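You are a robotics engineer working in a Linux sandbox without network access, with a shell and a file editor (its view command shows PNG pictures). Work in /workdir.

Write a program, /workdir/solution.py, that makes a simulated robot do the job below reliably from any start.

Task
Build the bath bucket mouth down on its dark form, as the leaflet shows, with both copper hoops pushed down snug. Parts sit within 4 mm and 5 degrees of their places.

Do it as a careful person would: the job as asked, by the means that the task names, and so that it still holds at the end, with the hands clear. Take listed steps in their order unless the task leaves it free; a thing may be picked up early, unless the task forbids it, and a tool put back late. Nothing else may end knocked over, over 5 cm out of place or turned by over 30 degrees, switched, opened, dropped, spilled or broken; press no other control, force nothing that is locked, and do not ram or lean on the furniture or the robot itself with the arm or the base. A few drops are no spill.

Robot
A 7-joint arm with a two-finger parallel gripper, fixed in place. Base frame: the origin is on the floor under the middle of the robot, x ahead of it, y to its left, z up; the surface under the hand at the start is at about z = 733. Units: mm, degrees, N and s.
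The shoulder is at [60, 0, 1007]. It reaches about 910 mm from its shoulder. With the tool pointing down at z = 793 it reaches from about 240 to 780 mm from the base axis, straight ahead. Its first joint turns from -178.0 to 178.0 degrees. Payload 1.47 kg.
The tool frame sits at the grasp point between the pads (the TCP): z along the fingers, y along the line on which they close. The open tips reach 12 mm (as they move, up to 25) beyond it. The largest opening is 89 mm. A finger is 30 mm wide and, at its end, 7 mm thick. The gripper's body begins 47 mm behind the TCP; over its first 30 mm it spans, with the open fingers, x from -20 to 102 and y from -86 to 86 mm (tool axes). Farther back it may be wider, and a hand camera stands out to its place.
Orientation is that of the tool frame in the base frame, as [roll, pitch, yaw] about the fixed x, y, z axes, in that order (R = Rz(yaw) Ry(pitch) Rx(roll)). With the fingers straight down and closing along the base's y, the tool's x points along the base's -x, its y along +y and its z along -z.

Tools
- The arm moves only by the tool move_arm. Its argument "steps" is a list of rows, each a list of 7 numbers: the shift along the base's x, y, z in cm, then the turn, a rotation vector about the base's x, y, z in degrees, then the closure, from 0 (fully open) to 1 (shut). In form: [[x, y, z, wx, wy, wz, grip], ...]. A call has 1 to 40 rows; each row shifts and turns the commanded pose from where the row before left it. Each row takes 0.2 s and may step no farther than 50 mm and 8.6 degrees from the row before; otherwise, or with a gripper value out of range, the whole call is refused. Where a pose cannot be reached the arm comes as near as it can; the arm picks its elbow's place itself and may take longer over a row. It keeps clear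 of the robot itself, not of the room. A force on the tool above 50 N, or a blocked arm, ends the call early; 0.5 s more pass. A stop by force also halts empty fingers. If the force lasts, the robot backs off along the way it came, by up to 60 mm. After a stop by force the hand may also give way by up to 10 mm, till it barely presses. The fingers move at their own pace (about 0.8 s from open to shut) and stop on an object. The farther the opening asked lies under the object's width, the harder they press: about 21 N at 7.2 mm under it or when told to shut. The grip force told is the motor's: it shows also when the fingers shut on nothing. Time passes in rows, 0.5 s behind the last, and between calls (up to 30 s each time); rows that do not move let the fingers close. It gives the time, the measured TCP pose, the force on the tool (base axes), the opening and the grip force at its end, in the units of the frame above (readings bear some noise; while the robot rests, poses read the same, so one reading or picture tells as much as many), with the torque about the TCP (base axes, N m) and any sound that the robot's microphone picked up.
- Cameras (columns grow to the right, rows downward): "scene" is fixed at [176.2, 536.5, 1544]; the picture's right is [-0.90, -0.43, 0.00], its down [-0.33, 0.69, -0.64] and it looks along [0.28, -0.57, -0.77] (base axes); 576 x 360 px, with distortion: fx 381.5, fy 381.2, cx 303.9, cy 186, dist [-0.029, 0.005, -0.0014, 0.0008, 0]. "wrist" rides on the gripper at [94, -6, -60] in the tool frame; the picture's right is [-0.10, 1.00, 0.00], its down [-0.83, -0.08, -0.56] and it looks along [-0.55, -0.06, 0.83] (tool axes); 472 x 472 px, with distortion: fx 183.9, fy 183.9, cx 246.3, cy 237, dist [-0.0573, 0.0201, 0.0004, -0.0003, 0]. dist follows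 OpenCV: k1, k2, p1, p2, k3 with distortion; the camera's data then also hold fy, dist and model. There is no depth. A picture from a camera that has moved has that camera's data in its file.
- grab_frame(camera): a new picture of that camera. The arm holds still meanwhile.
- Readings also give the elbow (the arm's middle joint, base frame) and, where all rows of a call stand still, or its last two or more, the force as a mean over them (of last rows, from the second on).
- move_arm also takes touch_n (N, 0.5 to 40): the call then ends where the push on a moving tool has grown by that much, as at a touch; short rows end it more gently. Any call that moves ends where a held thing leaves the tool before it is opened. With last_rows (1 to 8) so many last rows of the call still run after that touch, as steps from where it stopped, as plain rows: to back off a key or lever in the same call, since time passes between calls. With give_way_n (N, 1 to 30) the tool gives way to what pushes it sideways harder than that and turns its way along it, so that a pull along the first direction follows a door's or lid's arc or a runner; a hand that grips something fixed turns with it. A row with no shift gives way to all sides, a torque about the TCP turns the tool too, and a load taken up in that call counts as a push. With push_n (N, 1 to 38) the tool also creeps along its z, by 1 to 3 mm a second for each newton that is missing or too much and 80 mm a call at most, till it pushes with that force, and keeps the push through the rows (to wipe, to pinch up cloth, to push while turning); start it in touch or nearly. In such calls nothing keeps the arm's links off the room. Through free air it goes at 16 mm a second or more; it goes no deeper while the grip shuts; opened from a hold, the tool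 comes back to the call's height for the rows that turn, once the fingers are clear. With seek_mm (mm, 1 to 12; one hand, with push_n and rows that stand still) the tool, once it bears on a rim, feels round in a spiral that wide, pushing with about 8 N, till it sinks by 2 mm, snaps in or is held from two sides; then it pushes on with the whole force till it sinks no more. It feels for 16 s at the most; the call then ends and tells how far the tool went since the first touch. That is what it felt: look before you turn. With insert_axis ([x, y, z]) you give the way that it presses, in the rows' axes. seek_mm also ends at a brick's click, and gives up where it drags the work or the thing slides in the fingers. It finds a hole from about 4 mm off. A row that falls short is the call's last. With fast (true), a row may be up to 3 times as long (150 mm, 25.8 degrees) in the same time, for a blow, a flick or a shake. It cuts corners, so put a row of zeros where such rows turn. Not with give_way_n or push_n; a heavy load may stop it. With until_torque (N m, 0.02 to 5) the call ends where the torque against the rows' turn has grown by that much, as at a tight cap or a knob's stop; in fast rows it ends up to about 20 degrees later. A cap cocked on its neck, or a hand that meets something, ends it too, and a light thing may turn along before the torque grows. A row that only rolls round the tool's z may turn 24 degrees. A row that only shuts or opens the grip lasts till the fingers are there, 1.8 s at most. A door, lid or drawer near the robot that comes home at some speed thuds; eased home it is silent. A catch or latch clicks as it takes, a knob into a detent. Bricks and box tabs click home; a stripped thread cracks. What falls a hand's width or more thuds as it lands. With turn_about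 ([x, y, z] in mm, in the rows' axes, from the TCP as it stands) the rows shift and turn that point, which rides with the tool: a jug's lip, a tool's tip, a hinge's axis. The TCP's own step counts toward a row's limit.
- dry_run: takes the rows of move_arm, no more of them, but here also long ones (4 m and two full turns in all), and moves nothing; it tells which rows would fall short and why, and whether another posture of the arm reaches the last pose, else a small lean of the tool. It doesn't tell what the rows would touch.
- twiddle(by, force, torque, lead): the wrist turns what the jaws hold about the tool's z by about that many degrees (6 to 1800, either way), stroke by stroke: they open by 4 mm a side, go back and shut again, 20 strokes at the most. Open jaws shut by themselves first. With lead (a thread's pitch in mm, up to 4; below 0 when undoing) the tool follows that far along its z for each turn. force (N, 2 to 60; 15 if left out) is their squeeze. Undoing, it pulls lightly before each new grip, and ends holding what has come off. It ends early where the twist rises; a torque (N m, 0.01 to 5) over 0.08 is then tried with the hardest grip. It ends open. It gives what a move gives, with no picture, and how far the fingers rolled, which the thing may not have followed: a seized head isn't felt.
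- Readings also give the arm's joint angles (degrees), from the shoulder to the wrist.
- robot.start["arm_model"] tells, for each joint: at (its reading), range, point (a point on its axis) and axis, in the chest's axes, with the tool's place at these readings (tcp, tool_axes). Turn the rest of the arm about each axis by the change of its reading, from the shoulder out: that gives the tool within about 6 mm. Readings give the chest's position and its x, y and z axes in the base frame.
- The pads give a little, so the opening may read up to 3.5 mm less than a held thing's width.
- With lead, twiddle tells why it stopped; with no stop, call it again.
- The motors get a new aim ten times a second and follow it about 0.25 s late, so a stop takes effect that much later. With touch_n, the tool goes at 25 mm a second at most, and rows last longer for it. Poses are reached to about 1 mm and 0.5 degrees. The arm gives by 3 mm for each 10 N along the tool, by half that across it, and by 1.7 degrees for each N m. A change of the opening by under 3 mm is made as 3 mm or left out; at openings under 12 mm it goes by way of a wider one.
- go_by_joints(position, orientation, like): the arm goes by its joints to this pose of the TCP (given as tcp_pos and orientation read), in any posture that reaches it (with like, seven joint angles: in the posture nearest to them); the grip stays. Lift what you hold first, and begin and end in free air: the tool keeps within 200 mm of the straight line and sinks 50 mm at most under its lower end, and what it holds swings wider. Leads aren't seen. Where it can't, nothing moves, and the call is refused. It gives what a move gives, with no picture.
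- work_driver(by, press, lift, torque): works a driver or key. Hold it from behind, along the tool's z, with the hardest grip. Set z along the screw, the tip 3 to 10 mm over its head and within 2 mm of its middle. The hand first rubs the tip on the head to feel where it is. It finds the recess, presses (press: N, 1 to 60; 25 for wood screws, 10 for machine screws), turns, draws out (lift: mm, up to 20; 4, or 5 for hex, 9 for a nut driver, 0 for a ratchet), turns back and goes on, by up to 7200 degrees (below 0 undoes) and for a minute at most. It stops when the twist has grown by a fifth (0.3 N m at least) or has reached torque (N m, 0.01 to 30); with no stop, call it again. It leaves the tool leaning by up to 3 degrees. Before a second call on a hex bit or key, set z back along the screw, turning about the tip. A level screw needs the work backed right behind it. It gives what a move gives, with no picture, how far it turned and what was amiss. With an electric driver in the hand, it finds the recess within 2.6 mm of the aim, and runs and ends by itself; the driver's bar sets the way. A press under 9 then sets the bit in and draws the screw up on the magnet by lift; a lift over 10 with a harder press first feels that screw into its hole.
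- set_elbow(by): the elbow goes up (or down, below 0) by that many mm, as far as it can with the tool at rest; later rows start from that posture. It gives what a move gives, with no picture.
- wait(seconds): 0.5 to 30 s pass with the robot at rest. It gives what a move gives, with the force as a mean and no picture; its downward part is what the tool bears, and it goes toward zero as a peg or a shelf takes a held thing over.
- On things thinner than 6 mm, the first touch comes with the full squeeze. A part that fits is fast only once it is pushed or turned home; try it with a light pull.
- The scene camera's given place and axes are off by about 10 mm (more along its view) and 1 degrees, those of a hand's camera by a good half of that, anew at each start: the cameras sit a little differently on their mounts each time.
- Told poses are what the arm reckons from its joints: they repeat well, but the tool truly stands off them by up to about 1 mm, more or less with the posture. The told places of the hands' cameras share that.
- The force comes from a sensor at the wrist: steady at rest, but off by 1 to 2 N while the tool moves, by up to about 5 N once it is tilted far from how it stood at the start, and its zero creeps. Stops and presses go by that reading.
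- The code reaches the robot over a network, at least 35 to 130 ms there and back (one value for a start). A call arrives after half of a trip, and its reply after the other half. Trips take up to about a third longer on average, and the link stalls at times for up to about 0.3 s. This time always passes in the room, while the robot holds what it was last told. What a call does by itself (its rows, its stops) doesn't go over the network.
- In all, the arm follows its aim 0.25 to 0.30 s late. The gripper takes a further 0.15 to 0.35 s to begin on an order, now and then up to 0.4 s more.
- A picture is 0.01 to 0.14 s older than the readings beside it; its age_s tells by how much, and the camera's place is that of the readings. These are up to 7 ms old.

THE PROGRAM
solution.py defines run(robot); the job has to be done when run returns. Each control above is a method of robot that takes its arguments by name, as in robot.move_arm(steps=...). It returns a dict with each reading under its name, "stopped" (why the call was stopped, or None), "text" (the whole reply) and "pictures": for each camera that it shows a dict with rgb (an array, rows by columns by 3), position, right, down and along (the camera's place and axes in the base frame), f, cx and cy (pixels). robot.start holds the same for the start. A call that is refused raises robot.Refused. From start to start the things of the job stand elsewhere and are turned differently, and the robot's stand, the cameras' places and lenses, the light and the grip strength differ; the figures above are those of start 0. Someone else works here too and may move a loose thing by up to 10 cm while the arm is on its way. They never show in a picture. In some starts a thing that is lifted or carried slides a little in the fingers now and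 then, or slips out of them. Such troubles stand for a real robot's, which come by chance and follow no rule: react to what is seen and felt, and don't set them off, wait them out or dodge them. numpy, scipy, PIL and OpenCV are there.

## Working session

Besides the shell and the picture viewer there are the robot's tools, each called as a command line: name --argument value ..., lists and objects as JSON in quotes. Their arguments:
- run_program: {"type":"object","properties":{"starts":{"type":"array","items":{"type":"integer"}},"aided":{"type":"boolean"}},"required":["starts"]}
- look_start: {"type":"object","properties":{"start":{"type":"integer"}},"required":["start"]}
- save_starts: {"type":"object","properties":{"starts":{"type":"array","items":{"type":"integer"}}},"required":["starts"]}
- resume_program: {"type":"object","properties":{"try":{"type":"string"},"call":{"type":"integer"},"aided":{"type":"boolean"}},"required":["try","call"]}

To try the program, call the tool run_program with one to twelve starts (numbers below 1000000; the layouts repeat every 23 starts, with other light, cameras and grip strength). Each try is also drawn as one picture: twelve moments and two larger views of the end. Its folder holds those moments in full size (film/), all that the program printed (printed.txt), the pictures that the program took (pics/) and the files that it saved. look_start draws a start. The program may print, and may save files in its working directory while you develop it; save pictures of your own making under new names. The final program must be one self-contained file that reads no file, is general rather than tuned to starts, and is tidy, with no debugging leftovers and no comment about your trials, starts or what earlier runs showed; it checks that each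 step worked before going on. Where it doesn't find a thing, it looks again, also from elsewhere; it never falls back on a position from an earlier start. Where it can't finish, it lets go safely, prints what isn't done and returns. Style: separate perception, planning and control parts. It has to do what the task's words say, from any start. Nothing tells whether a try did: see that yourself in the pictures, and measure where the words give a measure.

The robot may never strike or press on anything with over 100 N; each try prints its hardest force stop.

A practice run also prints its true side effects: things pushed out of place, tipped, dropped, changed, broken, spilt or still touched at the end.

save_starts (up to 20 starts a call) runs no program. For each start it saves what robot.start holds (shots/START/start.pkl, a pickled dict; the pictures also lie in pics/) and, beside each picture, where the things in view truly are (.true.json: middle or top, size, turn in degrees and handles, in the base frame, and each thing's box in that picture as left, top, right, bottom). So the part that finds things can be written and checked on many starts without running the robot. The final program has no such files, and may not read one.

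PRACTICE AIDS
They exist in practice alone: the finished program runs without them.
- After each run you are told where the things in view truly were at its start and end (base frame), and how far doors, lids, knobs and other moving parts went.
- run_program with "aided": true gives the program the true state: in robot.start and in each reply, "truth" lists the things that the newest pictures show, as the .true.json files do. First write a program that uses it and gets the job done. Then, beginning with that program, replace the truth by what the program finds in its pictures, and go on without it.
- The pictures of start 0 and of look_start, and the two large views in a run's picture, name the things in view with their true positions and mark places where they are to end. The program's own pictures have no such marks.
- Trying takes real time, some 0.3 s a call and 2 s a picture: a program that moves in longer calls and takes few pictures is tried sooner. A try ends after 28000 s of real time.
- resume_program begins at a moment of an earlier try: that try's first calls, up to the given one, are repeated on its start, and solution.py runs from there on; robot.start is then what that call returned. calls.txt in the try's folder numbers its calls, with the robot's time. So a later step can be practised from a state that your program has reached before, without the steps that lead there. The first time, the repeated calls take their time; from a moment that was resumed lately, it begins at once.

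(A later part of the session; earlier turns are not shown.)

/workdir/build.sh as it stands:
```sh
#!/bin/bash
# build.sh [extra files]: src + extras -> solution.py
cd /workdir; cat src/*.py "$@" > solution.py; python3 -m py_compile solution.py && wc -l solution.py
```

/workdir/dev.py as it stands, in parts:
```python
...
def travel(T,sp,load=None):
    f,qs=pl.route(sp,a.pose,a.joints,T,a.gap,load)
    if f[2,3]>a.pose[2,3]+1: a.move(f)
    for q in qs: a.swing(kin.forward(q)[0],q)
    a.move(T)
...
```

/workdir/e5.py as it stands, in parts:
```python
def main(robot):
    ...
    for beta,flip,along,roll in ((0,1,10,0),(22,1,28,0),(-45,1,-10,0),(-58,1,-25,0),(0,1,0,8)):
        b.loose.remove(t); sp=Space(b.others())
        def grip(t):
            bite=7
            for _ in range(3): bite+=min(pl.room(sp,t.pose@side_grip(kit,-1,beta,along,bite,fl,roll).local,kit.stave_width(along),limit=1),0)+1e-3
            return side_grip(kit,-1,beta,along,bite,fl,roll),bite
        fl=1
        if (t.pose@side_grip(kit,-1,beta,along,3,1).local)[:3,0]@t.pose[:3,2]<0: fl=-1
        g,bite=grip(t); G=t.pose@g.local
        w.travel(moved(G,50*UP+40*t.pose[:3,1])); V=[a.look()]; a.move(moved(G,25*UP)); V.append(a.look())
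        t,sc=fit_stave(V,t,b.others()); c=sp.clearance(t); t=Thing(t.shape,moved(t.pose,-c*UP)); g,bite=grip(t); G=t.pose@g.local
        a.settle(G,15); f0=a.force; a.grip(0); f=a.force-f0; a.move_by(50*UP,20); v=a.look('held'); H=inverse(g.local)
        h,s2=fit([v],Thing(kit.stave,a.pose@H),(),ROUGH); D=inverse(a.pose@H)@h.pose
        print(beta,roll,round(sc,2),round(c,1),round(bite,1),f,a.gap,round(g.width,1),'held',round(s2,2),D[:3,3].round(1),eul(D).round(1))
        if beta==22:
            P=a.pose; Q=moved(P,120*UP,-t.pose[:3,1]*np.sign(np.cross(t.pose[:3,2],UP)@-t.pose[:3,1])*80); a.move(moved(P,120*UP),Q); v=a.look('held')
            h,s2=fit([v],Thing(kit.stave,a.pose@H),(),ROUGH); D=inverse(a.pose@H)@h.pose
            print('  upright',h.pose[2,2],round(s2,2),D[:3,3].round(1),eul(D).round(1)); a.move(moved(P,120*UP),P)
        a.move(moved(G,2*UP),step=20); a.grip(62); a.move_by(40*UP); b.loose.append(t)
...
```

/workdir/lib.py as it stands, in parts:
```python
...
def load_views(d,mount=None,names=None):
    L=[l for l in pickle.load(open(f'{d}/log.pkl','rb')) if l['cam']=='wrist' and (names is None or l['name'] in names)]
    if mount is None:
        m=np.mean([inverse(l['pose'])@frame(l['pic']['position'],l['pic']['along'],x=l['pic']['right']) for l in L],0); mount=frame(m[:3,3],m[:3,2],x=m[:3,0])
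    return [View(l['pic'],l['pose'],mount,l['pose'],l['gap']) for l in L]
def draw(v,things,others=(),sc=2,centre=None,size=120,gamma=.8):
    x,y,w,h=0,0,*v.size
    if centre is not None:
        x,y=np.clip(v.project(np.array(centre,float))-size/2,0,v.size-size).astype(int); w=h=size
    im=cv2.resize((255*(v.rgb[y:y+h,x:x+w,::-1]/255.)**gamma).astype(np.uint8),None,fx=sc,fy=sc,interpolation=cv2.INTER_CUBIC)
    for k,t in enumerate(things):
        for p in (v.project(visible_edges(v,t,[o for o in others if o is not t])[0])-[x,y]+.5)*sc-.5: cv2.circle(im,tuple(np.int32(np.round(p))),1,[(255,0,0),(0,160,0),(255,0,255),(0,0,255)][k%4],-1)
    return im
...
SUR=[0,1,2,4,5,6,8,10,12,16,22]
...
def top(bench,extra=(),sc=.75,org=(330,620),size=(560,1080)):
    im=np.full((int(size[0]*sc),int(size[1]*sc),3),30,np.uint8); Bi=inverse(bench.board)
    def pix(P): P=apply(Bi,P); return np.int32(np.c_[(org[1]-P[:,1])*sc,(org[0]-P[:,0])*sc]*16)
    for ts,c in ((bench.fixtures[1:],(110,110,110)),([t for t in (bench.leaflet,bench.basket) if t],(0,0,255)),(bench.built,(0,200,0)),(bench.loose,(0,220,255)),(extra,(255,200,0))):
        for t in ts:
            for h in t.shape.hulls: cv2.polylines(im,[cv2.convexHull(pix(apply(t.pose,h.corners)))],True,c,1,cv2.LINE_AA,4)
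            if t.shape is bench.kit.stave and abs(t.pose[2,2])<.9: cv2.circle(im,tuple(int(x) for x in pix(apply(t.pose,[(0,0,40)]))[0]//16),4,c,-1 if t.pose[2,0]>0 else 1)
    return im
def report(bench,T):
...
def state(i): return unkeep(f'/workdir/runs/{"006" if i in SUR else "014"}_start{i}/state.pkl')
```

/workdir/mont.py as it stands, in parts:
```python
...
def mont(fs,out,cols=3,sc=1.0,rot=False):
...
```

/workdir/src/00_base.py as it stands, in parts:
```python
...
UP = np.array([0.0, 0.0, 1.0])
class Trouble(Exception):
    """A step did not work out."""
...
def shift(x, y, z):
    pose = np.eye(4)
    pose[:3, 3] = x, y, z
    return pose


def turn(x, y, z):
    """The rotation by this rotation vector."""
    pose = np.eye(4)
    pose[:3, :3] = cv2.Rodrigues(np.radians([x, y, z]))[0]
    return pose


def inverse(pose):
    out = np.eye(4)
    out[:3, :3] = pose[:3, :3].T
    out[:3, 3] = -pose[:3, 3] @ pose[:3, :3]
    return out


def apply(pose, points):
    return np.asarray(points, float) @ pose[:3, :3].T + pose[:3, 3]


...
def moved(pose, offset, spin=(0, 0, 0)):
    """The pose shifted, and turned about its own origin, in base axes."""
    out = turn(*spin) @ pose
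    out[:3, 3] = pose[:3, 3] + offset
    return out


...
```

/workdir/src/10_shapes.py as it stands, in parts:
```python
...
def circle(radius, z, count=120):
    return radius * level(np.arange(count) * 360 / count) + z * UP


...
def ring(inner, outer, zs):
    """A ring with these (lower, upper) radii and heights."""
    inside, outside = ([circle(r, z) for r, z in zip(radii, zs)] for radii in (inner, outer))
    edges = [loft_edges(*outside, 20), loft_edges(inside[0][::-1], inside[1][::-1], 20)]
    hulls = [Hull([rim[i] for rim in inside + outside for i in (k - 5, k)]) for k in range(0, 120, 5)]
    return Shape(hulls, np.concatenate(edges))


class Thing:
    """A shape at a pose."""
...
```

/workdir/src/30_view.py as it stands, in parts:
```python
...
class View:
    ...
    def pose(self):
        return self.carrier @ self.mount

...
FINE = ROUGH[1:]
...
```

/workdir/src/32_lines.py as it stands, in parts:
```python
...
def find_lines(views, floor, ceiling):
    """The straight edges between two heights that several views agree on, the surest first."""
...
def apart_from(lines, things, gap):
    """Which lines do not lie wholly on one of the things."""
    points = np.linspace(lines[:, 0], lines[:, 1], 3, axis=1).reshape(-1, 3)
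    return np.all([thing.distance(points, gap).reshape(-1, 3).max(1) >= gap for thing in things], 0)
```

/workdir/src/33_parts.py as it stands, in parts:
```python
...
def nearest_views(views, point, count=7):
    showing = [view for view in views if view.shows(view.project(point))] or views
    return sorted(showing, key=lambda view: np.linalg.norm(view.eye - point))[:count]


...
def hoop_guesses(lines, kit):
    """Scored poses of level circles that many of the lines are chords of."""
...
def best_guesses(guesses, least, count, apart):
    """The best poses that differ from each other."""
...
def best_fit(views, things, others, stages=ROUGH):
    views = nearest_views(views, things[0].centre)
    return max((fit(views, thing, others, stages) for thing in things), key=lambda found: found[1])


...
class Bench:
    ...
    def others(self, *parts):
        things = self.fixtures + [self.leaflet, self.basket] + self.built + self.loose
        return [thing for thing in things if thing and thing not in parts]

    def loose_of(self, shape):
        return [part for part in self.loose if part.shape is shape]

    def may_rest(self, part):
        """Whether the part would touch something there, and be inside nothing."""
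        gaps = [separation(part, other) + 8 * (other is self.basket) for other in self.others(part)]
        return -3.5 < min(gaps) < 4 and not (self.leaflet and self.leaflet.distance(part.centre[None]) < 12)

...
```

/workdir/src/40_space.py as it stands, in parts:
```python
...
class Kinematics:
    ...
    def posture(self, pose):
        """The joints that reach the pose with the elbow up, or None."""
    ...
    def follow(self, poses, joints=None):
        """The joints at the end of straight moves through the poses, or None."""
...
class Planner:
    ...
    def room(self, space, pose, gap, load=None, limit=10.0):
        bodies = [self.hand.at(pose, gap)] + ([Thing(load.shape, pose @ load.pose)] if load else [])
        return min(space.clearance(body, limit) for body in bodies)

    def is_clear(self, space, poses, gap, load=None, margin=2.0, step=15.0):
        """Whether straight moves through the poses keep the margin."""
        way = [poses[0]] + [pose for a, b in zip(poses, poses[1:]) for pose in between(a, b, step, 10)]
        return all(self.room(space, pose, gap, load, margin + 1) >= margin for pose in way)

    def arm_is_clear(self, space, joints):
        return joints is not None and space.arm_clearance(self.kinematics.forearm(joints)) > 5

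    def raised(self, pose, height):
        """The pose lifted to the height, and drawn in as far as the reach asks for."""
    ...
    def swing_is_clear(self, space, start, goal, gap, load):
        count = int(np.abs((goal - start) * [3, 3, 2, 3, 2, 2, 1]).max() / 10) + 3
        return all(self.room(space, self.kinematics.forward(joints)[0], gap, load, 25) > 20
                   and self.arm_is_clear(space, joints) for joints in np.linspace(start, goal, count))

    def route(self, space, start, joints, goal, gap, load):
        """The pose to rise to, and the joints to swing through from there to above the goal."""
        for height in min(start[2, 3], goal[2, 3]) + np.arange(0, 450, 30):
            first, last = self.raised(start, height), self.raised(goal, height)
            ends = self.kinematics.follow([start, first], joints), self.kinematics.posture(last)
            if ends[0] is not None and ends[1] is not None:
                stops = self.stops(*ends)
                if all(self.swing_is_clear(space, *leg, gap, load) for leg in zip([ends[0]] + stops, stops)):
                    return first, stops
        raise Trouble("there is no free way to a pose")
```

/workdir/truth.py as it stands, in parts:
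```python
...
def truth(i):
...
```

```bash
cd /workdir && cat truth.py mont.py t.py && cat > m1.py <<'E'
from lib import *
ims=[]
for i in range(23):
    d,b,pl=state(i)
    im=top(b,sc=.42); 
    Bi=inverse(b.board); s=apply(Bi,pl.kinematics.shoulder)
    cv2.circle(im,(int((620-s[1])*.42),int((330-s[0])*.42)),int(719*.42),(255,0,0),1)
    cv2.putText(im,str(i),(5,20),0,.7,(255,255,255),2); ims.append(im)
    T=truth(i)
    for t in b.loose: t.score=1
    print(i,report(b,T))
ims.append(ims[0]*0)
cv2.imwrite('v/maps.png',np.vstack([np.hstack(ims[k:k+4]) for k in range(0,24,4)]))
E
python m1.py
```

```text
import json,os,numpy as np
def truth(i):
    i%=23; out=[]
    for j in (i,i+23):
        for c in ('scene','wrist'):
            f=f'/workdir/shots/{j}/pics/000_{c}.true.json'
            if os.path.exists(f):
                for x in json.load(open(f))['things']:
                    if not any(y['name']==x['name'] and np.linalg.norm(np.subtract(x['centre'],y['centre']))<5 for y in out): out.append(x)
    return out
if __name__=='__main__':
  for i in range(23):
    t=truth(i); f=[x for x in t if x['name']=='bucket form']
    if not f: print(i,'no form'); continue
    f=f[0]; a=np.radians(f['yaw']+90); R=np.array([[np.cos(a),np.sin(a)],[-np.sin(a),np.cos(a)]]); s=f['size'][0]/225
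    def loc(x): return tuple(int(round(v)) for v in [*(R@(np.array(x['centre'][:2])-f['centre'][:2])/s),(x['centre'][2]-f['foot_top_z'][0])])
    print(i,'s=%.3f'%s,f['centre'][:2],f['yaw']+90,'bot',[loc(x)[:2] for x in t if 'bottom' in x['name']], set(x['name'] for x in t)-{'bucket form','bucket stave','bucket bottom','small copper hoop','large copper hoop'})
    print('    up',[(*loc(x)[:2],int((x['yaw']-f['yaw']-90+180)%360-180)) for x in t if 'stave' in x['name'] and x['tilt']==2])
    print('    other',[(*loc(x),int((x['yaw']-f['yaw']-90+180)%360-180),x['tilt'],int(np.diff(x['foot_top_z'])[0])) for x in t if 'stave' in x['name'] and x['tilt']!=2])
import sys,cv2,numpy as np,pickle
def load(f):
    if f.endswith('.pkl'):
        o=pickle.load(open(f,'rb')); p=list(o['pictures'].values())[-1] if 'pictures' in o else o
        return np.ascontiguousarray(p['rgb'][:,:,::-1])
    return cv2.imread(f)
def mont(fs,out,cols=3,sc=1.0,rot=False):
    ims=[load(f) if isinstance(f,str) else f for f in fs]
    if rot: ims=[np.ascontiguousarray(i[::-1,::-1]) for i in ims]
    ims=[cv2.resize(i,None,fx=sc,fy=sc,interpolation=cv2.INTER_CUBIC if sc>=1 else cv2.INTER_AREA) for i in ims]
    h=max(i.shape[0] for i in ims);w=max(i.shape[1] for i in ims)
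    rows=(len(ims)+cols-1)//cols
    M=np.zeros((rows*h,cols*w,3),np.uint8)
    for k,i in enumerate(ims):
        if isinstance(fs[k],str): cv2.putText(i,fs[k].split('/')[-1],(3,14),0,0.5,(0,255,255),1)
        M[k//cols*h:k//cols*h+i.shape[0],k%cols*w:k%cols*w+i.shape[1]]=i
    cv2.imwrite(out,M)
if __name__=='__main__':
    mont(sys.argv[4:],sys.argv[1],int(sys.argv[2]),float(sys.argv[3]))
from lib import *
def one(i):
    d,b,pl=state(i); kit=b.kit; t0=time.time(); out=[]
    b.loose=[t for t in b.loose if t.shape is not kit.bottom]; b.built=[Thing(kit.bottom,b.board@shift(0,0,kit.deck+5))]
    def nxt():
        S=sorted(b.loose_of(kit.stave),key=lambda t:-t.centre[2])
        for t in S:
            sp=Space(b.others(t))
            if t.pose[2,2]>.3 and way_out(sp,t) is not None:
                for g in grasps(pl,sp,t,face_grips(kit)): return t,f'{g.grip.cost}'
        for t in S:
            sp=Space(b.others(t))
            if way_out(sp,t) is None: continue
            for g in itertools.islice(grasps(pl,sp,t,side_grips(kit,t,(0,12,22,35,45,55),(32,20,8))),60):
                for p in set_downs(pl,sp,kit.stave,g.grip.local,g.grip.width,slot_places(kit,b.board)):
                    return t,f'S[{"u" if t.pose[2,0]>0 else "d"} c{g.grip.cost:.0f} b{-np.degrees(np.arcsin(g.grip.local[2,2])):.0f}]'
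    while (r:=nxt()):
        b.loose.remove(r[0]); b.built.append(Thing(kit.stave,b.board@kit.seat(len(b.built)-1))); out.append(r[1])
    left=[(apply(inverse(b.board),t.centre).round().astype(int).tolist(),round(np.linalg.norm((t.centre-pl.kinematics.shoulder)[:2])),round(wrap(heading(t.pose[:3,2])-pl.kinematics.bearing(t.centre)))) for t in b.loose_of(kit.stave)]
    im=top(b,sc=.6,size=(500,500)); cv2.putText(im,str(i),(5,20),0,.6,(255,255,255))
    return f'{i} {time.time()-t0:.0f}s '+' '.join(o for o in out if o!='0')+f' LEFT {left}',im if left else None
from multiprocessing import Pool
ims=[]
for r,im in Pool(2).imap(one,range(23)): print(r); ims+=[im] if im is not None else []
mont(ims,'v/a.png',5)
0 12/12 small:1.00:1.0 large:1.00:1.1 bottom:1.00:1.1
1 12/12 small:1.00:1.6 large:1.00:1.3 bottom:1.00:1.3
2 12/12 small:1.00:2.0 large:1.00:1.4 bottom:1.00:1.2
3 12/12 large:1.00:0.7 small:1.00:563.2 bottom:1.00:1.1
4 12/12 small:1.00:0.6 large:1.00:0.8 bottom:1.00:0.5
5 12/12 small:1.00:1.0 large:1.00:1.0 bottom:1.00:1.3
6 12/12 small:1.00:0.9 large:1.00:1.1 bottom:1.00:1.5
7 12/12 small:1.00:1.1 large:1.00:0.8 bottom:1.00:1.0
8 12/12 small:1.00:1.2 large:1.00:1.3 bottom:1.00:0.9
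9 12/12 small:1.00:0.6 large:1.00:0.5 bottom:1.00:1.1
10 12/12 small:1.00:0.7 large:1.00:0.2 bottom:1.00:0.3
11 12/12 large:1.00:1.1 small:1.00:2.3 bottom:1.00:1.5 !1.00:3.3:2/2
12 12/12 small:1.00:0.5 large:1.00:0.7 bottom:1.00:0.6
13 12/12 small:1.00:1.1 large:1.00:1.2 bottom:1.00:1.5
14 12/12 small:1.00:0.9 large:1.00:0.7 bottom:1.00:0.6
15 12/12 small:1.00:1.2 large:1.00:1.3 bottom:1.00:0.9
16 12/12 small:1.00:1.1 large:1.00:1.9 bottom:1.00:1.4
17 12/12 small:1.00:1.2 large:1.00:1.7 bottom:1.00:1.5
18 12/12 small:1.00:0.7 large:1.00:0.8 bottom:1.00:0.2
19 12/12 small:1.00:2.0 bottom:1.00:1.4 !1.00:229.5:2/87
20 12/12 large:1.00:0.6 small:1.00:591.9 bottom:1.00:0.6
21 12/12 small:1.00:1.0 large:1.00:0.9 bottom:1.00:0.2
22 12/12 small:1.00:1.7 large:1.00:2.1 bottom:1.00:1.9
```

View /workdir/v/maps.png

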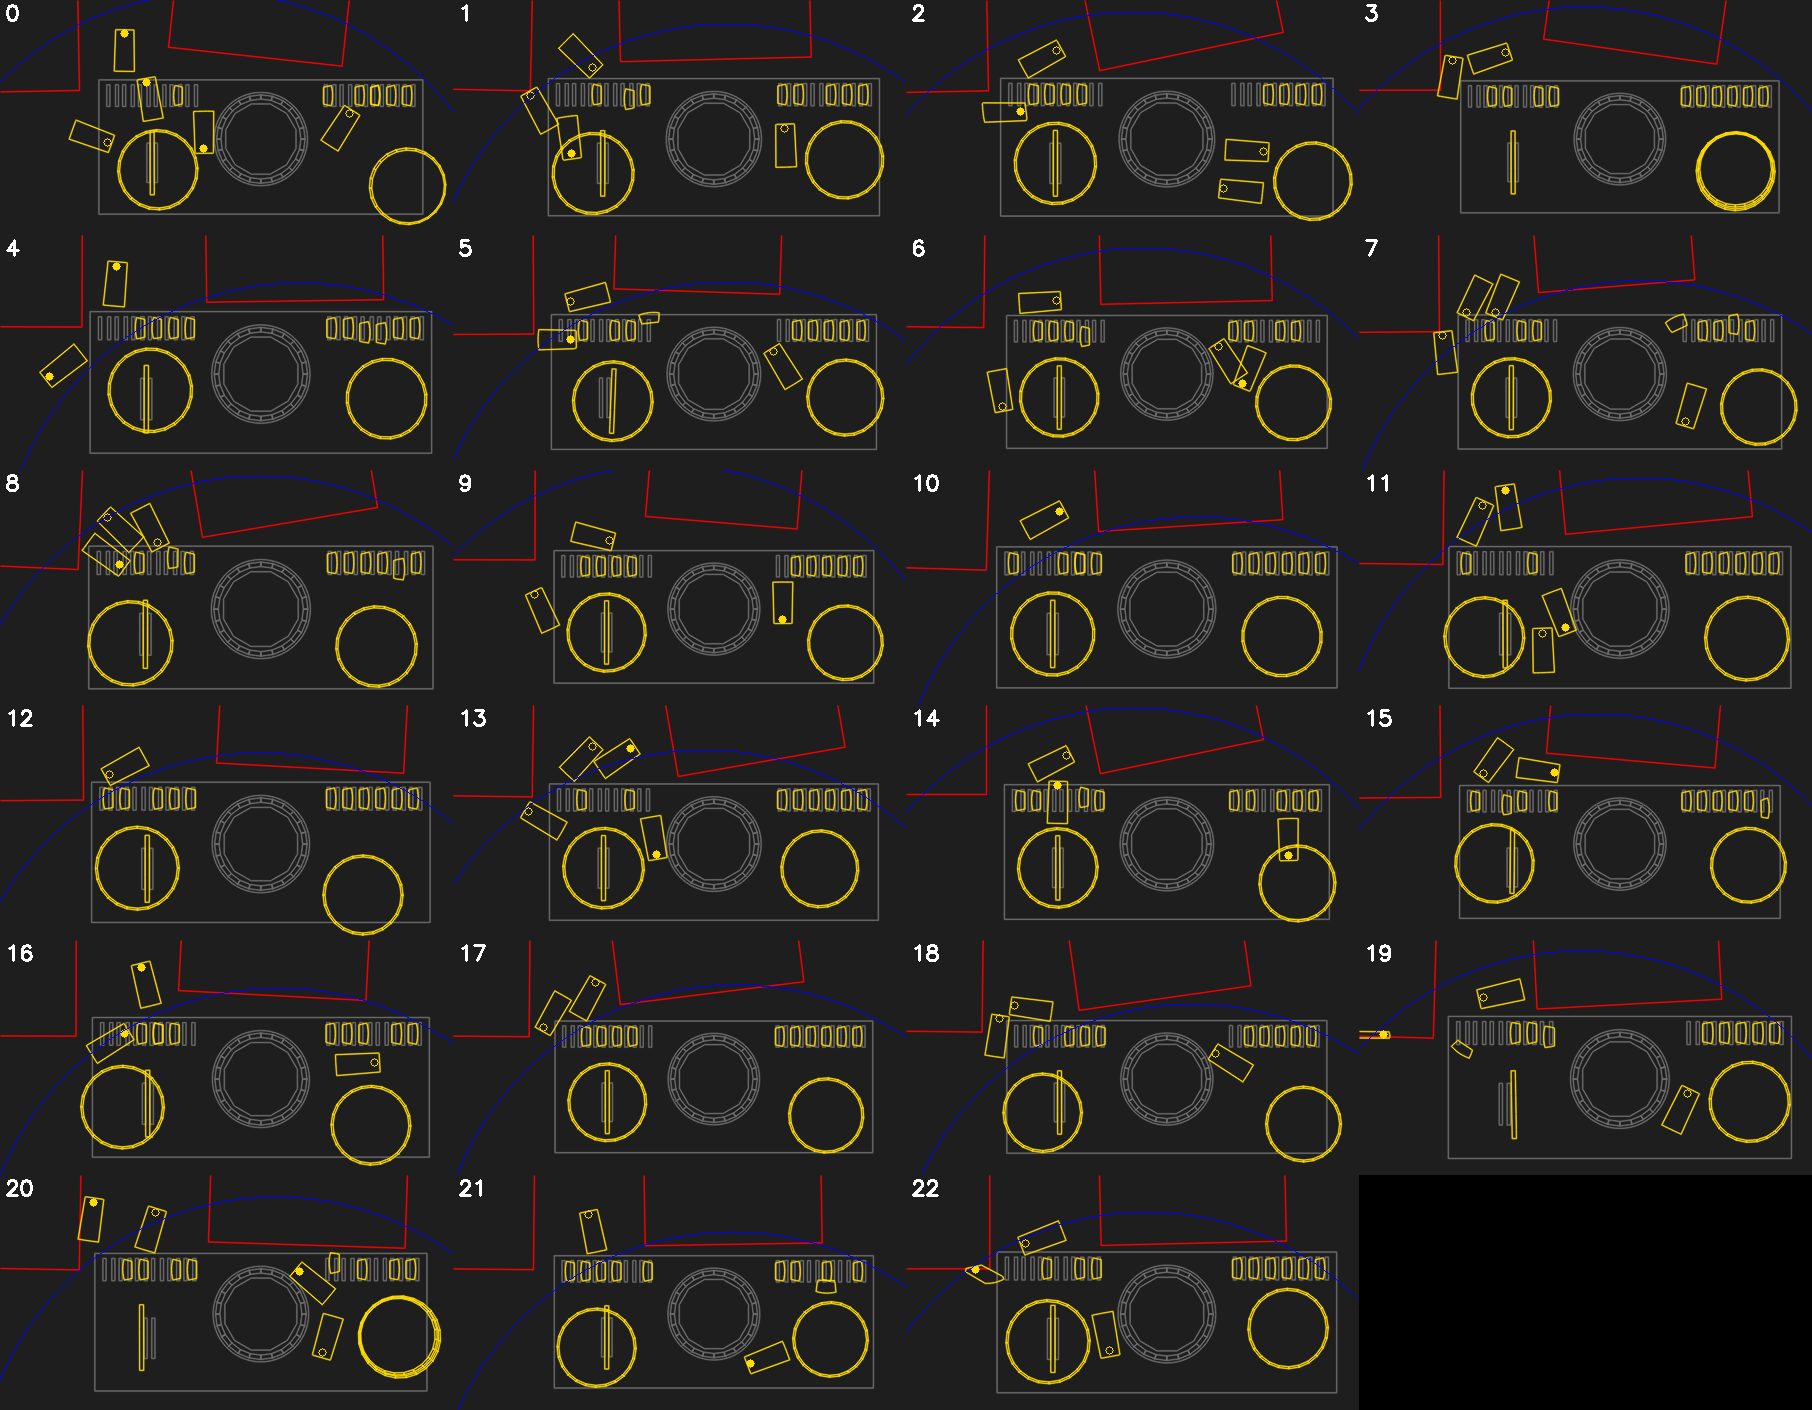

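View /workdir/start0/pics/000_scene.png

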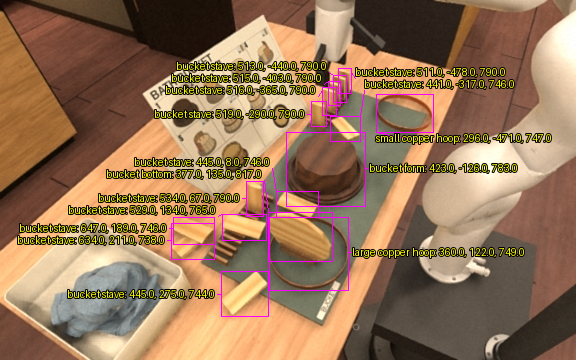

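```bash
cd /workdir && python - <<'E'
import re
s=open('src/40_space.py').read()
old=s[s.index("    def route(self"):]
new='''    def route(self, space, start, joints, goal, gap, load):
        """The pose to rise to, and the joints to swing through from there to above the goal."""
        margins = [self.room(space, pose, gap, load, 6.0) - 1.5 for pose in (start, goal)]
        for height in min(start[2, 3], goal[2, 3]) + np.arange(0, 450 * (margins[1] > -2), 30):
            first, last = self.raised(start, height), self.raised(goal, height)
            ends = self.kinematics.follow([start, first], joints), self.kinematics.posture(last)
            if ends[0] is not None and ends[1] is not None:
                stops = self.stops(*ends)
                if (all(self.swing_is_clear(space, *leg, gap, load) for leg in zip([ends[0]] + stops, stops))
                        and self.is_clear(space, [start, first], gap, load, margins[0])
                        and self.is_clear(space, [last, goal], gap, load, margins[1])):
                    return first, stops
        raise Trouble("there is no free way to a pose")


'''
open('src/40_space.py','w').write(s.replace(old,new))
s=open('e5.py').read()
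s=s.replace("w.travel(moved(G,50*UP+40*t.pose[:3,1])); V=","w.travel(max((moved(G,50*UP+k*t.pose[:3,1]) for k in (-40,40)),key=lambda P:pl.room(sp,P,62,limit=40))); V=")
s=s.replace("        g,bite=grip(t); G=t.pose@g.local\n        w.travel","        g,bite=grip(t); G=t.pose@g.local\n        if bite<1 or pl.room(sp,moved(G,10*UP),62)<1 or not pl.arm_is_clear(sp,pl.kinematics.posture(G)): print('skip',beta,bite); b.loose.append(t); continue\n        w.travel")
open('e5.py','w').write(s)
E
./build.sh dev.py e5.py && python - <<'E'
from truth import truth
for i in (3,19,20,0,5):
    print(i,[(x['name'][:5],x['centre'],x['tilt'],x['foot_top_z']) for x in truth(i) if 'hoop' in x['name']])
E
```

```text
1386 solution.py
3 [('large', [389.0, -354.0, 750.0], 0, [743.0, 758.0]), ('small', [396.0, 209.0, 750.0], 0, [743.0, 758.0])]
19 [('large', [378.0, 254.0, 749.0], 0, [741.0, 757.0]), ('small', [446.0, -372.0, 749.0], 0, [741.0, 757.0])]
20 [('large', [471.0, -253.0, 740.0], 0, [732.0, 748.0]), ('small', [390.0, 337.0, 740.0], 0, [732.0, 748.0])]
0 [('large', [360.0, 122.0, 749.0], 0, [741.0, 756.0]), ('small', [296.0, -471.0, 747.0], 5, [731.0, 764.0])]
5 [('large', [161.0, 503.0, 754.0], 0, [746.0, 761.0]), ('small', [566.0, 127.0, 754.0], 0, [746.0, 761.0])]
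```

resume_program --try "014_start19" --call 57

```text
start 19: the program ran to its end; ended at 146 s after 59 calls; force stops 0; side effects: none; picture: runs/016_start19/film.png
truly, at the start (base frame, mm): bucket bottom middle [397.0, 189.0, 821.0], turned -175.0 degrees; bucket stave middle [565.0, 117.0, 793.0], turned 94.0 degrees; bucket stave middle [571.0, 158.0, 793.0], turned 94.0 degrees; bucket stave middle [568.0, 198.0, 793.0], turned 94.0 degrees; bucket stave middle [585.0, 264.0, 794.0], turned 94.0 degrees; bucket stave middle [657.0, 240.0, 737.0], turned -47.0 degrees; bucket stave middle [520.0, 321.0, 793.0], turned 150.0 degrees; bucket stave middle [415.0, -210.0, 746.0], turned 132.0 degrees; bucket stave middle [602.0, -260.0, 793.0], turned -86.0 degrees; bucket stave middle [605.0, -300.0, 793.0], turned -86.0 degrees; bucket stave middle [608.0, -339.0, 793.0], turned -86.0 degrees; bucket stave middle [611.0, -379.0, 793.0], turned -86.0 degrees; bucket stave middle [614.0, -419.0, 793.0], turned -86.0 degrees; large copper hoop middle [378.0, 254.0, 749.0], turned -88.0 degrees; small copper hoop middle [446.0, -372.0, 749.0], turned -163.0 degrees; bucket form middle [477.0, -59.0, 785.0], turned -86.0 degrees
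truly, at the end (base frame, mm): bucket bottom middle [397.0, 189.0, 821.0], turned -175.0 degrees; bucket stave middle [565.0, 117.0, 793.0], turned 94.0 degrees; bucket stave middle [571.0, 158.0, 793.0], turned 94.0 degrees; bucket stave middle [568.0, 197.0, 793.0], turned 94.0 degrees; bucket stave middle [586.0, 264.0, 794.0], turned 94.0 degrees; bucket stave middle [695.0, 241.0, 737.0], turned -49.0 degrees; bucket stave middle [520.0, 320.0, 793.0], turned 150.0 degrees; bucket stave middle [414.0, -210.0, 746.0], turned 132.0 degrees; bucket stave middle [602.0, -260.0, 793.0], turned -86.0 degrees; bucket stave middle [605.0, -299.0, 793.0], turned -86.0 degrees; bucket stave middle [608.0, -339.0, 793.0], turned -86.0 degrees; bucket stave middle [611.0, -379.0, 793.0], turned -86.0 degrees; bucket stave middle [614.0, -419.0, 793.0], turned -86.0 degrees; large copper hoop middle [378.0, 254.0, 749.0], turned -88.0 degrees; small copper hoop middle [446.0, -372.0, 749.0], turned -163.0 degrees; blue pyjama top middle [691.0, 516.0, 768.0], its own corners (two of the hem, then the upper outer ends) [[701.0, 438.0, 737.0], [688.0, 509.0, 737.0], [785.0, 573.0, 737.0], [618.0, 456.0, 737.0]], the middle of its top edge [708.0, 602.0, 741.0], 21% lying open
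0 0 0.7 -1.2 2.1 [0.  0.1 0.2] 48.3 48.1 held 0.84 [ 0.4 -0.3  0. ] [0.5 0.1 0.2]
skip 22 -5.889705751848183
-45 0 0.68 -1.1 2.7 [-0.1  0.1  0.1] 49.2 49.0 held 0.88 [ 1.2 -0.3  0.7] [-0.2  1.   0.3]
skip -58 2.480689910563264
skip 0 -1.7142314919610735
touch True 0.6242999637024695 [0.  0.  0.1]
[0.2 0.  2.4]
[ 0.1 -0.1  2.7]
drag [ 21.87 -23.38   0.  ] [ 20.31 -23.21   0.49] [-0.52 -0.6  -0.09] 0.86887051931258
touch True 0.0681524986335944 [ 0.1 -0.2  0.1]
[-0.2  1.1  2.4]
[ 0.  -0.8  2.9]
drag [18.01 26.47  0.  ] [17.45 23.61 -0.64] [ 0.83  1.05 -2.66] 0.8624704154647843
```

```bash
cd /workdir
cat > m2.py <<'E'
from lib import *
ims=[]
for i in (3,19,20):
    d,b,pl=state(i); V=load_views(f'runs/014_start{i}',d['m'])[-17:]
    lines,sc=find_lines(V,b.table_height-5,b.table_height+185); pickle.dump((lines,sc),open(f'runs/014_start{i}/lines.pkl','wb'))
    b.loose=[]
    L=lines[apart_from(lines,b.others(),3)]; print(len(lines),len(L))
    G=sorted(hoop_guesses(L[:400],b.kit),key=lambda g:-g[0])
    for x in truth(i):
        if 'hoop' in x['name']:
            n=[(round(s,2),(p[:3,3]-x['centre']).round(1)) for s,p in G if np.linalg.norm(p[:3,3]-x['centre'])<20][:2]
            r=[best_fit(V,[Thing(h,shift(*x['centre']))],b.others()) for h in b.kit.hoops]
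            print(i,x['name'],n,[(round(s,2),b.may_rest(t)) for t,s in r])
            if apply(inverse(b.board),x['centre'])[1]>0: ims+=[draw(v,[],centre=x['centre'],size=236) for v in nearest_views(V,np.array(x['centre']))[:3]]
    print([ (apply(inverse(b.board),p[:3,3]).round()) for p in best_guesses(G,.2,5,30)])
mont(ims,'v/a.png',3,.8)
E
python m2.py
```

```text
2134 1346
3 large copper hoop [(0.86, array([ 1.4, -0.1,  3.4])), (0.86, array([ 1.5, -0.1,  3.4]))] [(0.73, True), (0.58, True)]
3 small copper hoop [(0.28, array([-1.9, -0.4,  5.1])), (0.25, array([-2.4, -0.6,  5.4]))] [(0.42, np.False_), (0.56, True)]
[array([ -76., -275.,   10.]), array([-66., 287.,  11.])]
2202 1341
19 large copper hoop [(0.17, array([-0.5,  2. ,  3.6])), (0.17, array([-0.1,  1.6,  4.2]))] [(0.54, True), (0.4, np.False_)]
19 small copper hoop [(0.92, array([-0.3,  1.5,  4.1])), (0.92, array([-0.6,  1.3,  3.8]))] [(0.53, np.False_), (0.72, True)]
[array([ -55., -309.,   12.])]
2440 1457
20 large copper hoop [(0.72, array([0.9, 0.9, 3.3])), (0.72, array([-0.1,  1.2,  2.8]))] [(0.75, True), (0.57, True)]
20 small copper hoop [(0.42, array([-0.1,  2.4,  5. ])), (0.42, array([-0.1,  2.4,  5. ]))] [(0.42, np.False_), (0.58, True)]
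[array([ -53., -329.,   11.]), array([-78., 267.,  12.])]
```

View /workdir/v/a.png

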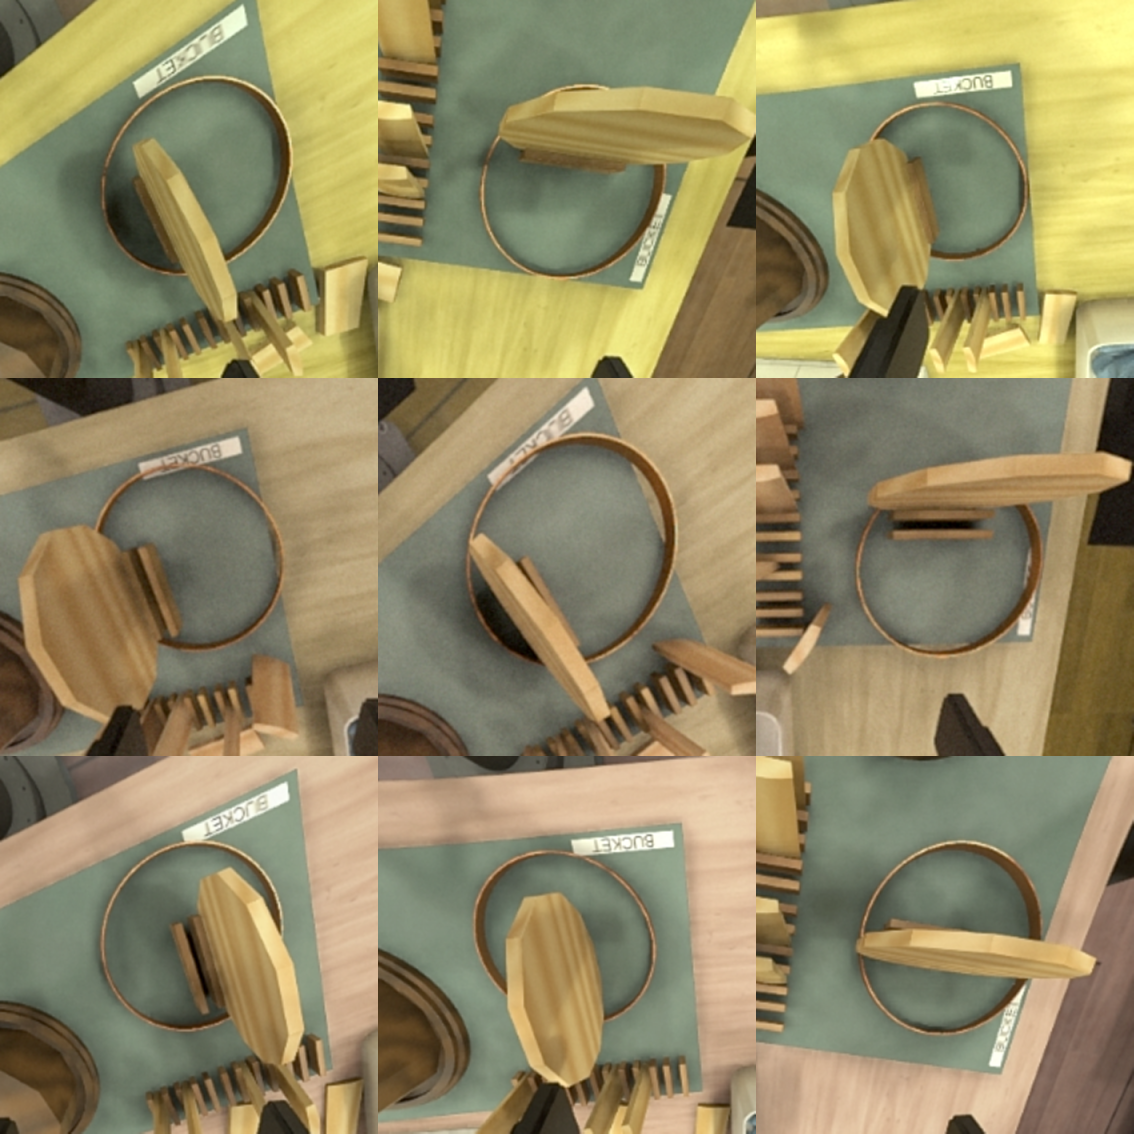

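```bash
cd /workdir && cat >> lib.py <<'E'
def rundir(i): return f'/workdir/runs/{"006" if i in SUR else "014"}_start{i}'
def views_of(i,d): return load_views(rundir(i),d['m'])[-17:] if i not in SUR else load_views(rundir(i),d['m'])
E
cat > m2.py <<'E'
from lib import *
for i in range(0,23):
    d,b,pl=state(i); V=views_of(i,d); k=b.kit; out=[]
    for n,h in enumerate(k.hoops):
        for t in b.loose_of(h):
            O=b.others(t); zs=np.array([-.5,.5])*k.hoop_height; r=k.hoop_radii[n]*np.ones(2)
            cyl=ring(r-1.5,r+1.5,zs)
            out.append([round(best_fit(V,[x],O,FINE)[1],2) for x in (t,Thing(h,t.pose@turn(180,0,0)),Thing(cyl,t.pose))])
    print(i,len(V),out,[x['tilt'] for x in truth(i) if 'hoop' in x['name']])
E
python m2.py; python -c "
from truth import truth
print([x for x in truth(3) if 'hoop' in x['name'] or 'form' in x['name']])"; head -c 600 shots/3/pics/000_scene.true.json
```

```text
0 17 [[0.63, 0.5, 0.57], [0.58, 0.51, 0.59]] [0, 5]
1 17 [[0.68, 0.56, 0.62], [0.71, 0.61, 0.67]] [0, 0]
2 17 [[0.75, 0.65, 0.72], [0.69, 0.59, 0.7]] [0, 0]
3 17 [[0.71, 0.68, 0.72], [0.57, 0.52, 0.56]] [0, 0]
4 17 [[0.73, 0.62, 0.66], [0.77, 0.66, 0.72]] [0, 0]
5 17 [[0.71, 0.57, 0.62], [0.75, 0.56, 0.72]] [0, 0]
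6 17 [[0.7, 0.55, 0.63], [0.7, 0.58, 0.64]] [0, 0]
7 17 [[0.65, 0.58, 0.6], [0.67, 0.54, 0.64]] [0, 0]
8 17 [[0.62, 0.48, 0.55], [0.71, 0.48, 0.62]] [0, 0]
9 17 [[0.65, 0.5, 0.55], [0.66, 0.49, 0.59]] [0, 0]
10 17 [[0.75, 0.64, 0.7], [0.81, 0.66, 0.76]] [0, 0]
11 17 [[0.73, 0.63, 0.69], [0.62, 0.53, 0.6]] [0, 0]
12 17 [[0.65, 0.53, 0.59], [0.63, 0.54, 0.59]] [0, 0]
13 17 [[0.73, 0.55, 0.66], [0.78, 0.69, 0.74]] [0, 0]
14 17 [[0.72, 0.57, 0.63], [0.7, 0.57, 0.63]] [0, 0]
15 17 [[0.62, 0.51, 0.58], [0.68, 0.58, 0.64]] [0, 0]
16 17 [[0.66, 0.51, 0.62], [0.68, 0.59, 0.64]] [0, 0]
17 17 [[0.68, 0.56, 0.59], [0.72, 0.59, 0.65]] [0, 0]
18 17 [[0.65, 0.5, 0.58], [0.66, 0.52, 0.62]] [0, 0]
19 17 [[0.73, 0.65, 0.71]] [0, 0]
20 17 [[0.72, 0.62, 0.71], [0.57, 0.51, 0.57]] [0, 0]
21 17 [[0.68, 0.59, 0.65], [0.78, 0.65, 0.71]] [0, 0]
22 17 [[0.72, 0.57, 0.64], [0.76, 0.62, 0.71]] [0, 0]
[{'name': 'large copper hoop', 'centre': [389.0, -354.0, 750.0], 'size': [186.0, 186.0, 15.0], 'yaw': -96.0, 'tilt': 0, 'foot_top_z': [743.0, 758.0], 'box': [311, 144, 354, 172]}, {'name': 'small copper hoop', 'centre': [396.0, 209.0, 750.0], 'size': [177.0, 177.0, 15.0], 'yaw': 84.0, 'tilt': 0, 'foot_top_z': [743.0, 758.0], 'box': [270, 237, 322, 274]}, {'name': 'bucket form', 'centre': [462.0, -78.0, 784.0], 'size': [218.0, 218.0, 82.0], 'yaw': -89.0, 'tilt': 0, 'foot_top_z': [743.0, 825.0], 'box': [271, 168, 327, 216]}]
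{"time_s": 0.0, "things": [{"name": "bucket bottom", "centre": [404.0, 175.0, 818.0], "size": [150.0, 150.0, 9.0], "yaw": -179.0, "tilt": 90, "foot_top_z": [743.0, 892.0], "box": [275, 213, 318, 247]}, {"name": "bucket stave", "centre": [562.0, 79.0, 791.0], "size": [18.0, 47.0, 97.0], "yaw": 91.0, "tilt": 2, "foot_top_z": [743.0, 840.0], "box": [255, 197, 268, 219]}, {"name": "bucket stave", "centre": [562.0, 116.0, 791.0], "size": [18.0, 47.0, 97.0], "yaw": 91.0, "tilt": 2, "foot_top_z": [743.0, 840.0], "box": [252, 204, 264, 226]}, {"name": "bucket stave", "centre": [652.0, 232.0, 740.0], "
```

```bash
cd /workdir && cat e1.py | tail -22; echo ------; cat e2.py; echo ------; cat e3.py; cat build.sh
```

```text
    V=[]
    for x,y,z,j7,p in [(-60,-175,230,-130,5),(-60,190,230,-130,5),(70,190,210,0,30),(70,0,210,0,30),(70,-175,210,0,30),(40,-175,220,120,15),(40,0,220,120,15),(40,190,220,120,15)]:
        T=down(apply(B,(x,y,z)),j7,p); jump(T); p0=a.pose; a.rest(); V.append(a.look())
        print('settle',*difference(p0,a.pose),*difference(T,a.pose))
    kit,B,sc=calibrate(V,B); print(kit.scale,B[:3,3],eul(B),sc,a.mount[:3,3])
    a.grip(0); T=down(apply(B,(0,0,200)),60); jump(T)
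    a.settle(moved(T,[0,0,-200+kit.deck+fingertip(0)+6]))
    print(a.touch(moved(a.pose,[0,0,-12]),3,0.7),a.pose[2,3]-fingertip(0)-B[2,3]-kit.deck,a.rest(),a.pose[2,3]-fingertip(0)-B[2,3]-kit.deck)
    a.move(moved(T,[0,0,40])); a.grip(40)
    fx=kit.fixtures(B)
    bot,sc=fit(V,Thing(kit.bottom,B@shift(*kit.stand)@shift(0,0,kit.bottom_apothem)@turn(90,0,0)),fx[1:],ROUGH); print(sc,bot.pose[:3,3])
    depth=20
    G=frame(bot.centre+UP*(kit.bottom_apothem-depth+fingertip(9)),-UP,x=bot.pose[:3,0])
    jump(moved(G,60*UP)); a.settle(G); a.look('pre'); f0=a.rest(); a.grip(0); print('gap',a.gap,a.force); a.move_by(80*UP,20); print('weight',a.rest()-f0); a.look('held')
    H=inverse(G)@bot.pose
    pickle.dump((kit.scale,B,a.mount,H,{k:s[k] for k in ('arm_model','chest position','chest axes')}),open('state.pkl','wb'))
    for az in range(0,360,30):
        for sg in (1,-1):
            d=B[:3,:3]@level(az)
            P=frame(apply(B,(0,0,kit.deck+kit.bottom_thickness/2+1))-d*(H[2,3]+depth+4),d,y=sg*UP)
            q=kin.posture(P)
            if q is not None: print(az,sg,q.round(),kin.forward(q)[1][5].round())
------
def main(robot):
    restore(robot,'008_start12'); depth=20
    sp=Space(fx+[Thing(kit.stave,B@shift(*s)@shift(0,0,51)@turn(0,0,90)) for s in kit.slots])
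    d=B[:3,:3]@level(300); back=depth+4
    P=frame(apply(B,(0,0,kit.deck+kit.bottom_thickness/2))-d*(H[2,3]+back),d,y=UP)
    travel(moved(P,15*UP),sp,Thing(kit.bottom,H)); v=a.look('above')
    t,sc=fit([v],Thing(kit.bottom,a.pose@H),(),ROUGH); print('inhand',sc,*difference(a.pose@H,t.pose),a.rest())
    a.settle(moved(P,1.0*UP),10); print(a.rest()); a.look('down')
    a.grip(20); print(a.gap); v=a.look('open')
    a.move_by(-d*(depth+8),15); a.grip(0); v=a.look('closed')
    t,sc=fit([v],Thing(kit.bottom,P@H),(),ROUGH); print('laid',sc,*rel(t.pose))
    E=frame(apply(B,(0,0,kit.deck+9))-d*(kit.bottom_apothem+fingertip(0)),d,y=UP)
    a.settle(moved(E,-d*(back+6)));a.move(E,step=4); print(*difference(E,a.pose)); a.look('pushed')
    a.move_by(-d*30); a.look('back'); a.move_by(120*UP); a.grip(89)
    V=[]
    for j7 in (120,0,-120):
        T=down(apply(B,(0,0,170)),j7,20); T=moved(T,-T[:3,0]*[40,40,0]); travel(T,sp); V.append(a.look('check'))
    t,sc=fit(V,Thing(kit.bottom,B@shift(0,0,kit.deck+kit.bottom_thickness/2)),(),ROUGH); print('final',sc,*rel(t.pose))
------
def main(robot):
    global B
    restore(robot,'008_start12'); depth=12
    st=[Thing(kit.stave,B@shift(*s)@shift(0,-np.sign(s[1])*4.7,51.3)@turn(0,0,90*np.sign(s[1]))@turn(0,-6.7,0)) for k,s in enumerate(kit.slots) if k!=9]
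    done=[Thing(kit.bottom,B@shift(0,0,kit.deck+kit.bottom_thickness/2))]
    a.grip(24)
    for n in range(11):
        t=st.pop(0); sp=Space(fx+st+done+[t])
        sg=1 if n<6 else -1
        L=frame([0,0,kit.stave_length/2-depth+fingertip(10)],-UP,x=[0,sg,0])
        if kin.posture(B@kit.seat(n)@L) is None: L=L@turn(0,0,180); print('flip')
        G=t.pose@L
        travel(moved(G,40*UP+t.pose[:3,0]*[40,40,0]),sp); V=[a.look('pre')]
        a.move(G@shift(0,0,-22)); V.append(a.look('pre'))
        t,sc=fit(V,t,fx[1:]+st,ROUGH); G=t.pose@L
        a.settle(G); a.grip(0); f1=a.force; a.move(G@shift(0,0,-30),step=15)
        Hs=inverse(L); S=B@kit.seat(n); P=S@L; out=unit(S[:3,0]*[1,1,0]); up=S[:3,2]
        travel(moved(P,up*50+out*12),Space(fx+st+done),Thing(kit.stave,Hs)); v=a.look('held')
        h,s2=fit([v],Thing(kit.stave,a.pose@Hs),(),ROUGH,(0.3,0.3,0.3,0.3,3,3)); f0=a.force
        a.move(moved(P,up*11+out*6)); a.settle(moved(P,up*11),3); f2=a.force-f0
        hit=a.touch(moved(P,-up*2),4,2); dz=(inverse(S)@a.pose@Hs)[:3,3]; f3=a.rest()-f0
        a.grip(24); a.move(a.pose@shift(0,0,-30)); V=[a.look('placed')]
        a.move_by(out*50+20*UP); V.append(a.look('placed'))
        p,s3=fit(V,Thing(kit.stave,S),fx[1:]+done,ROUGH); done.append(p); D=inverse(S)@p.pose
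        print(n,round(sc,2),f1,'hand',round(s2,2),(inverse(v.carrier@Hs)@h.pose)[:3,3].round(1),'F',f2,hit,dz.round(1),f3,'seat',round(s3,2),D[:3,3].round(1),eul(D).round(1))
#!/bin/bash
# build.sh [extra files]: src + extras -> solution.py
cd /workdir; cat src/*.py "$@" > solution.py; python3 -m py_compile solution.py && wc -l solution.py
```

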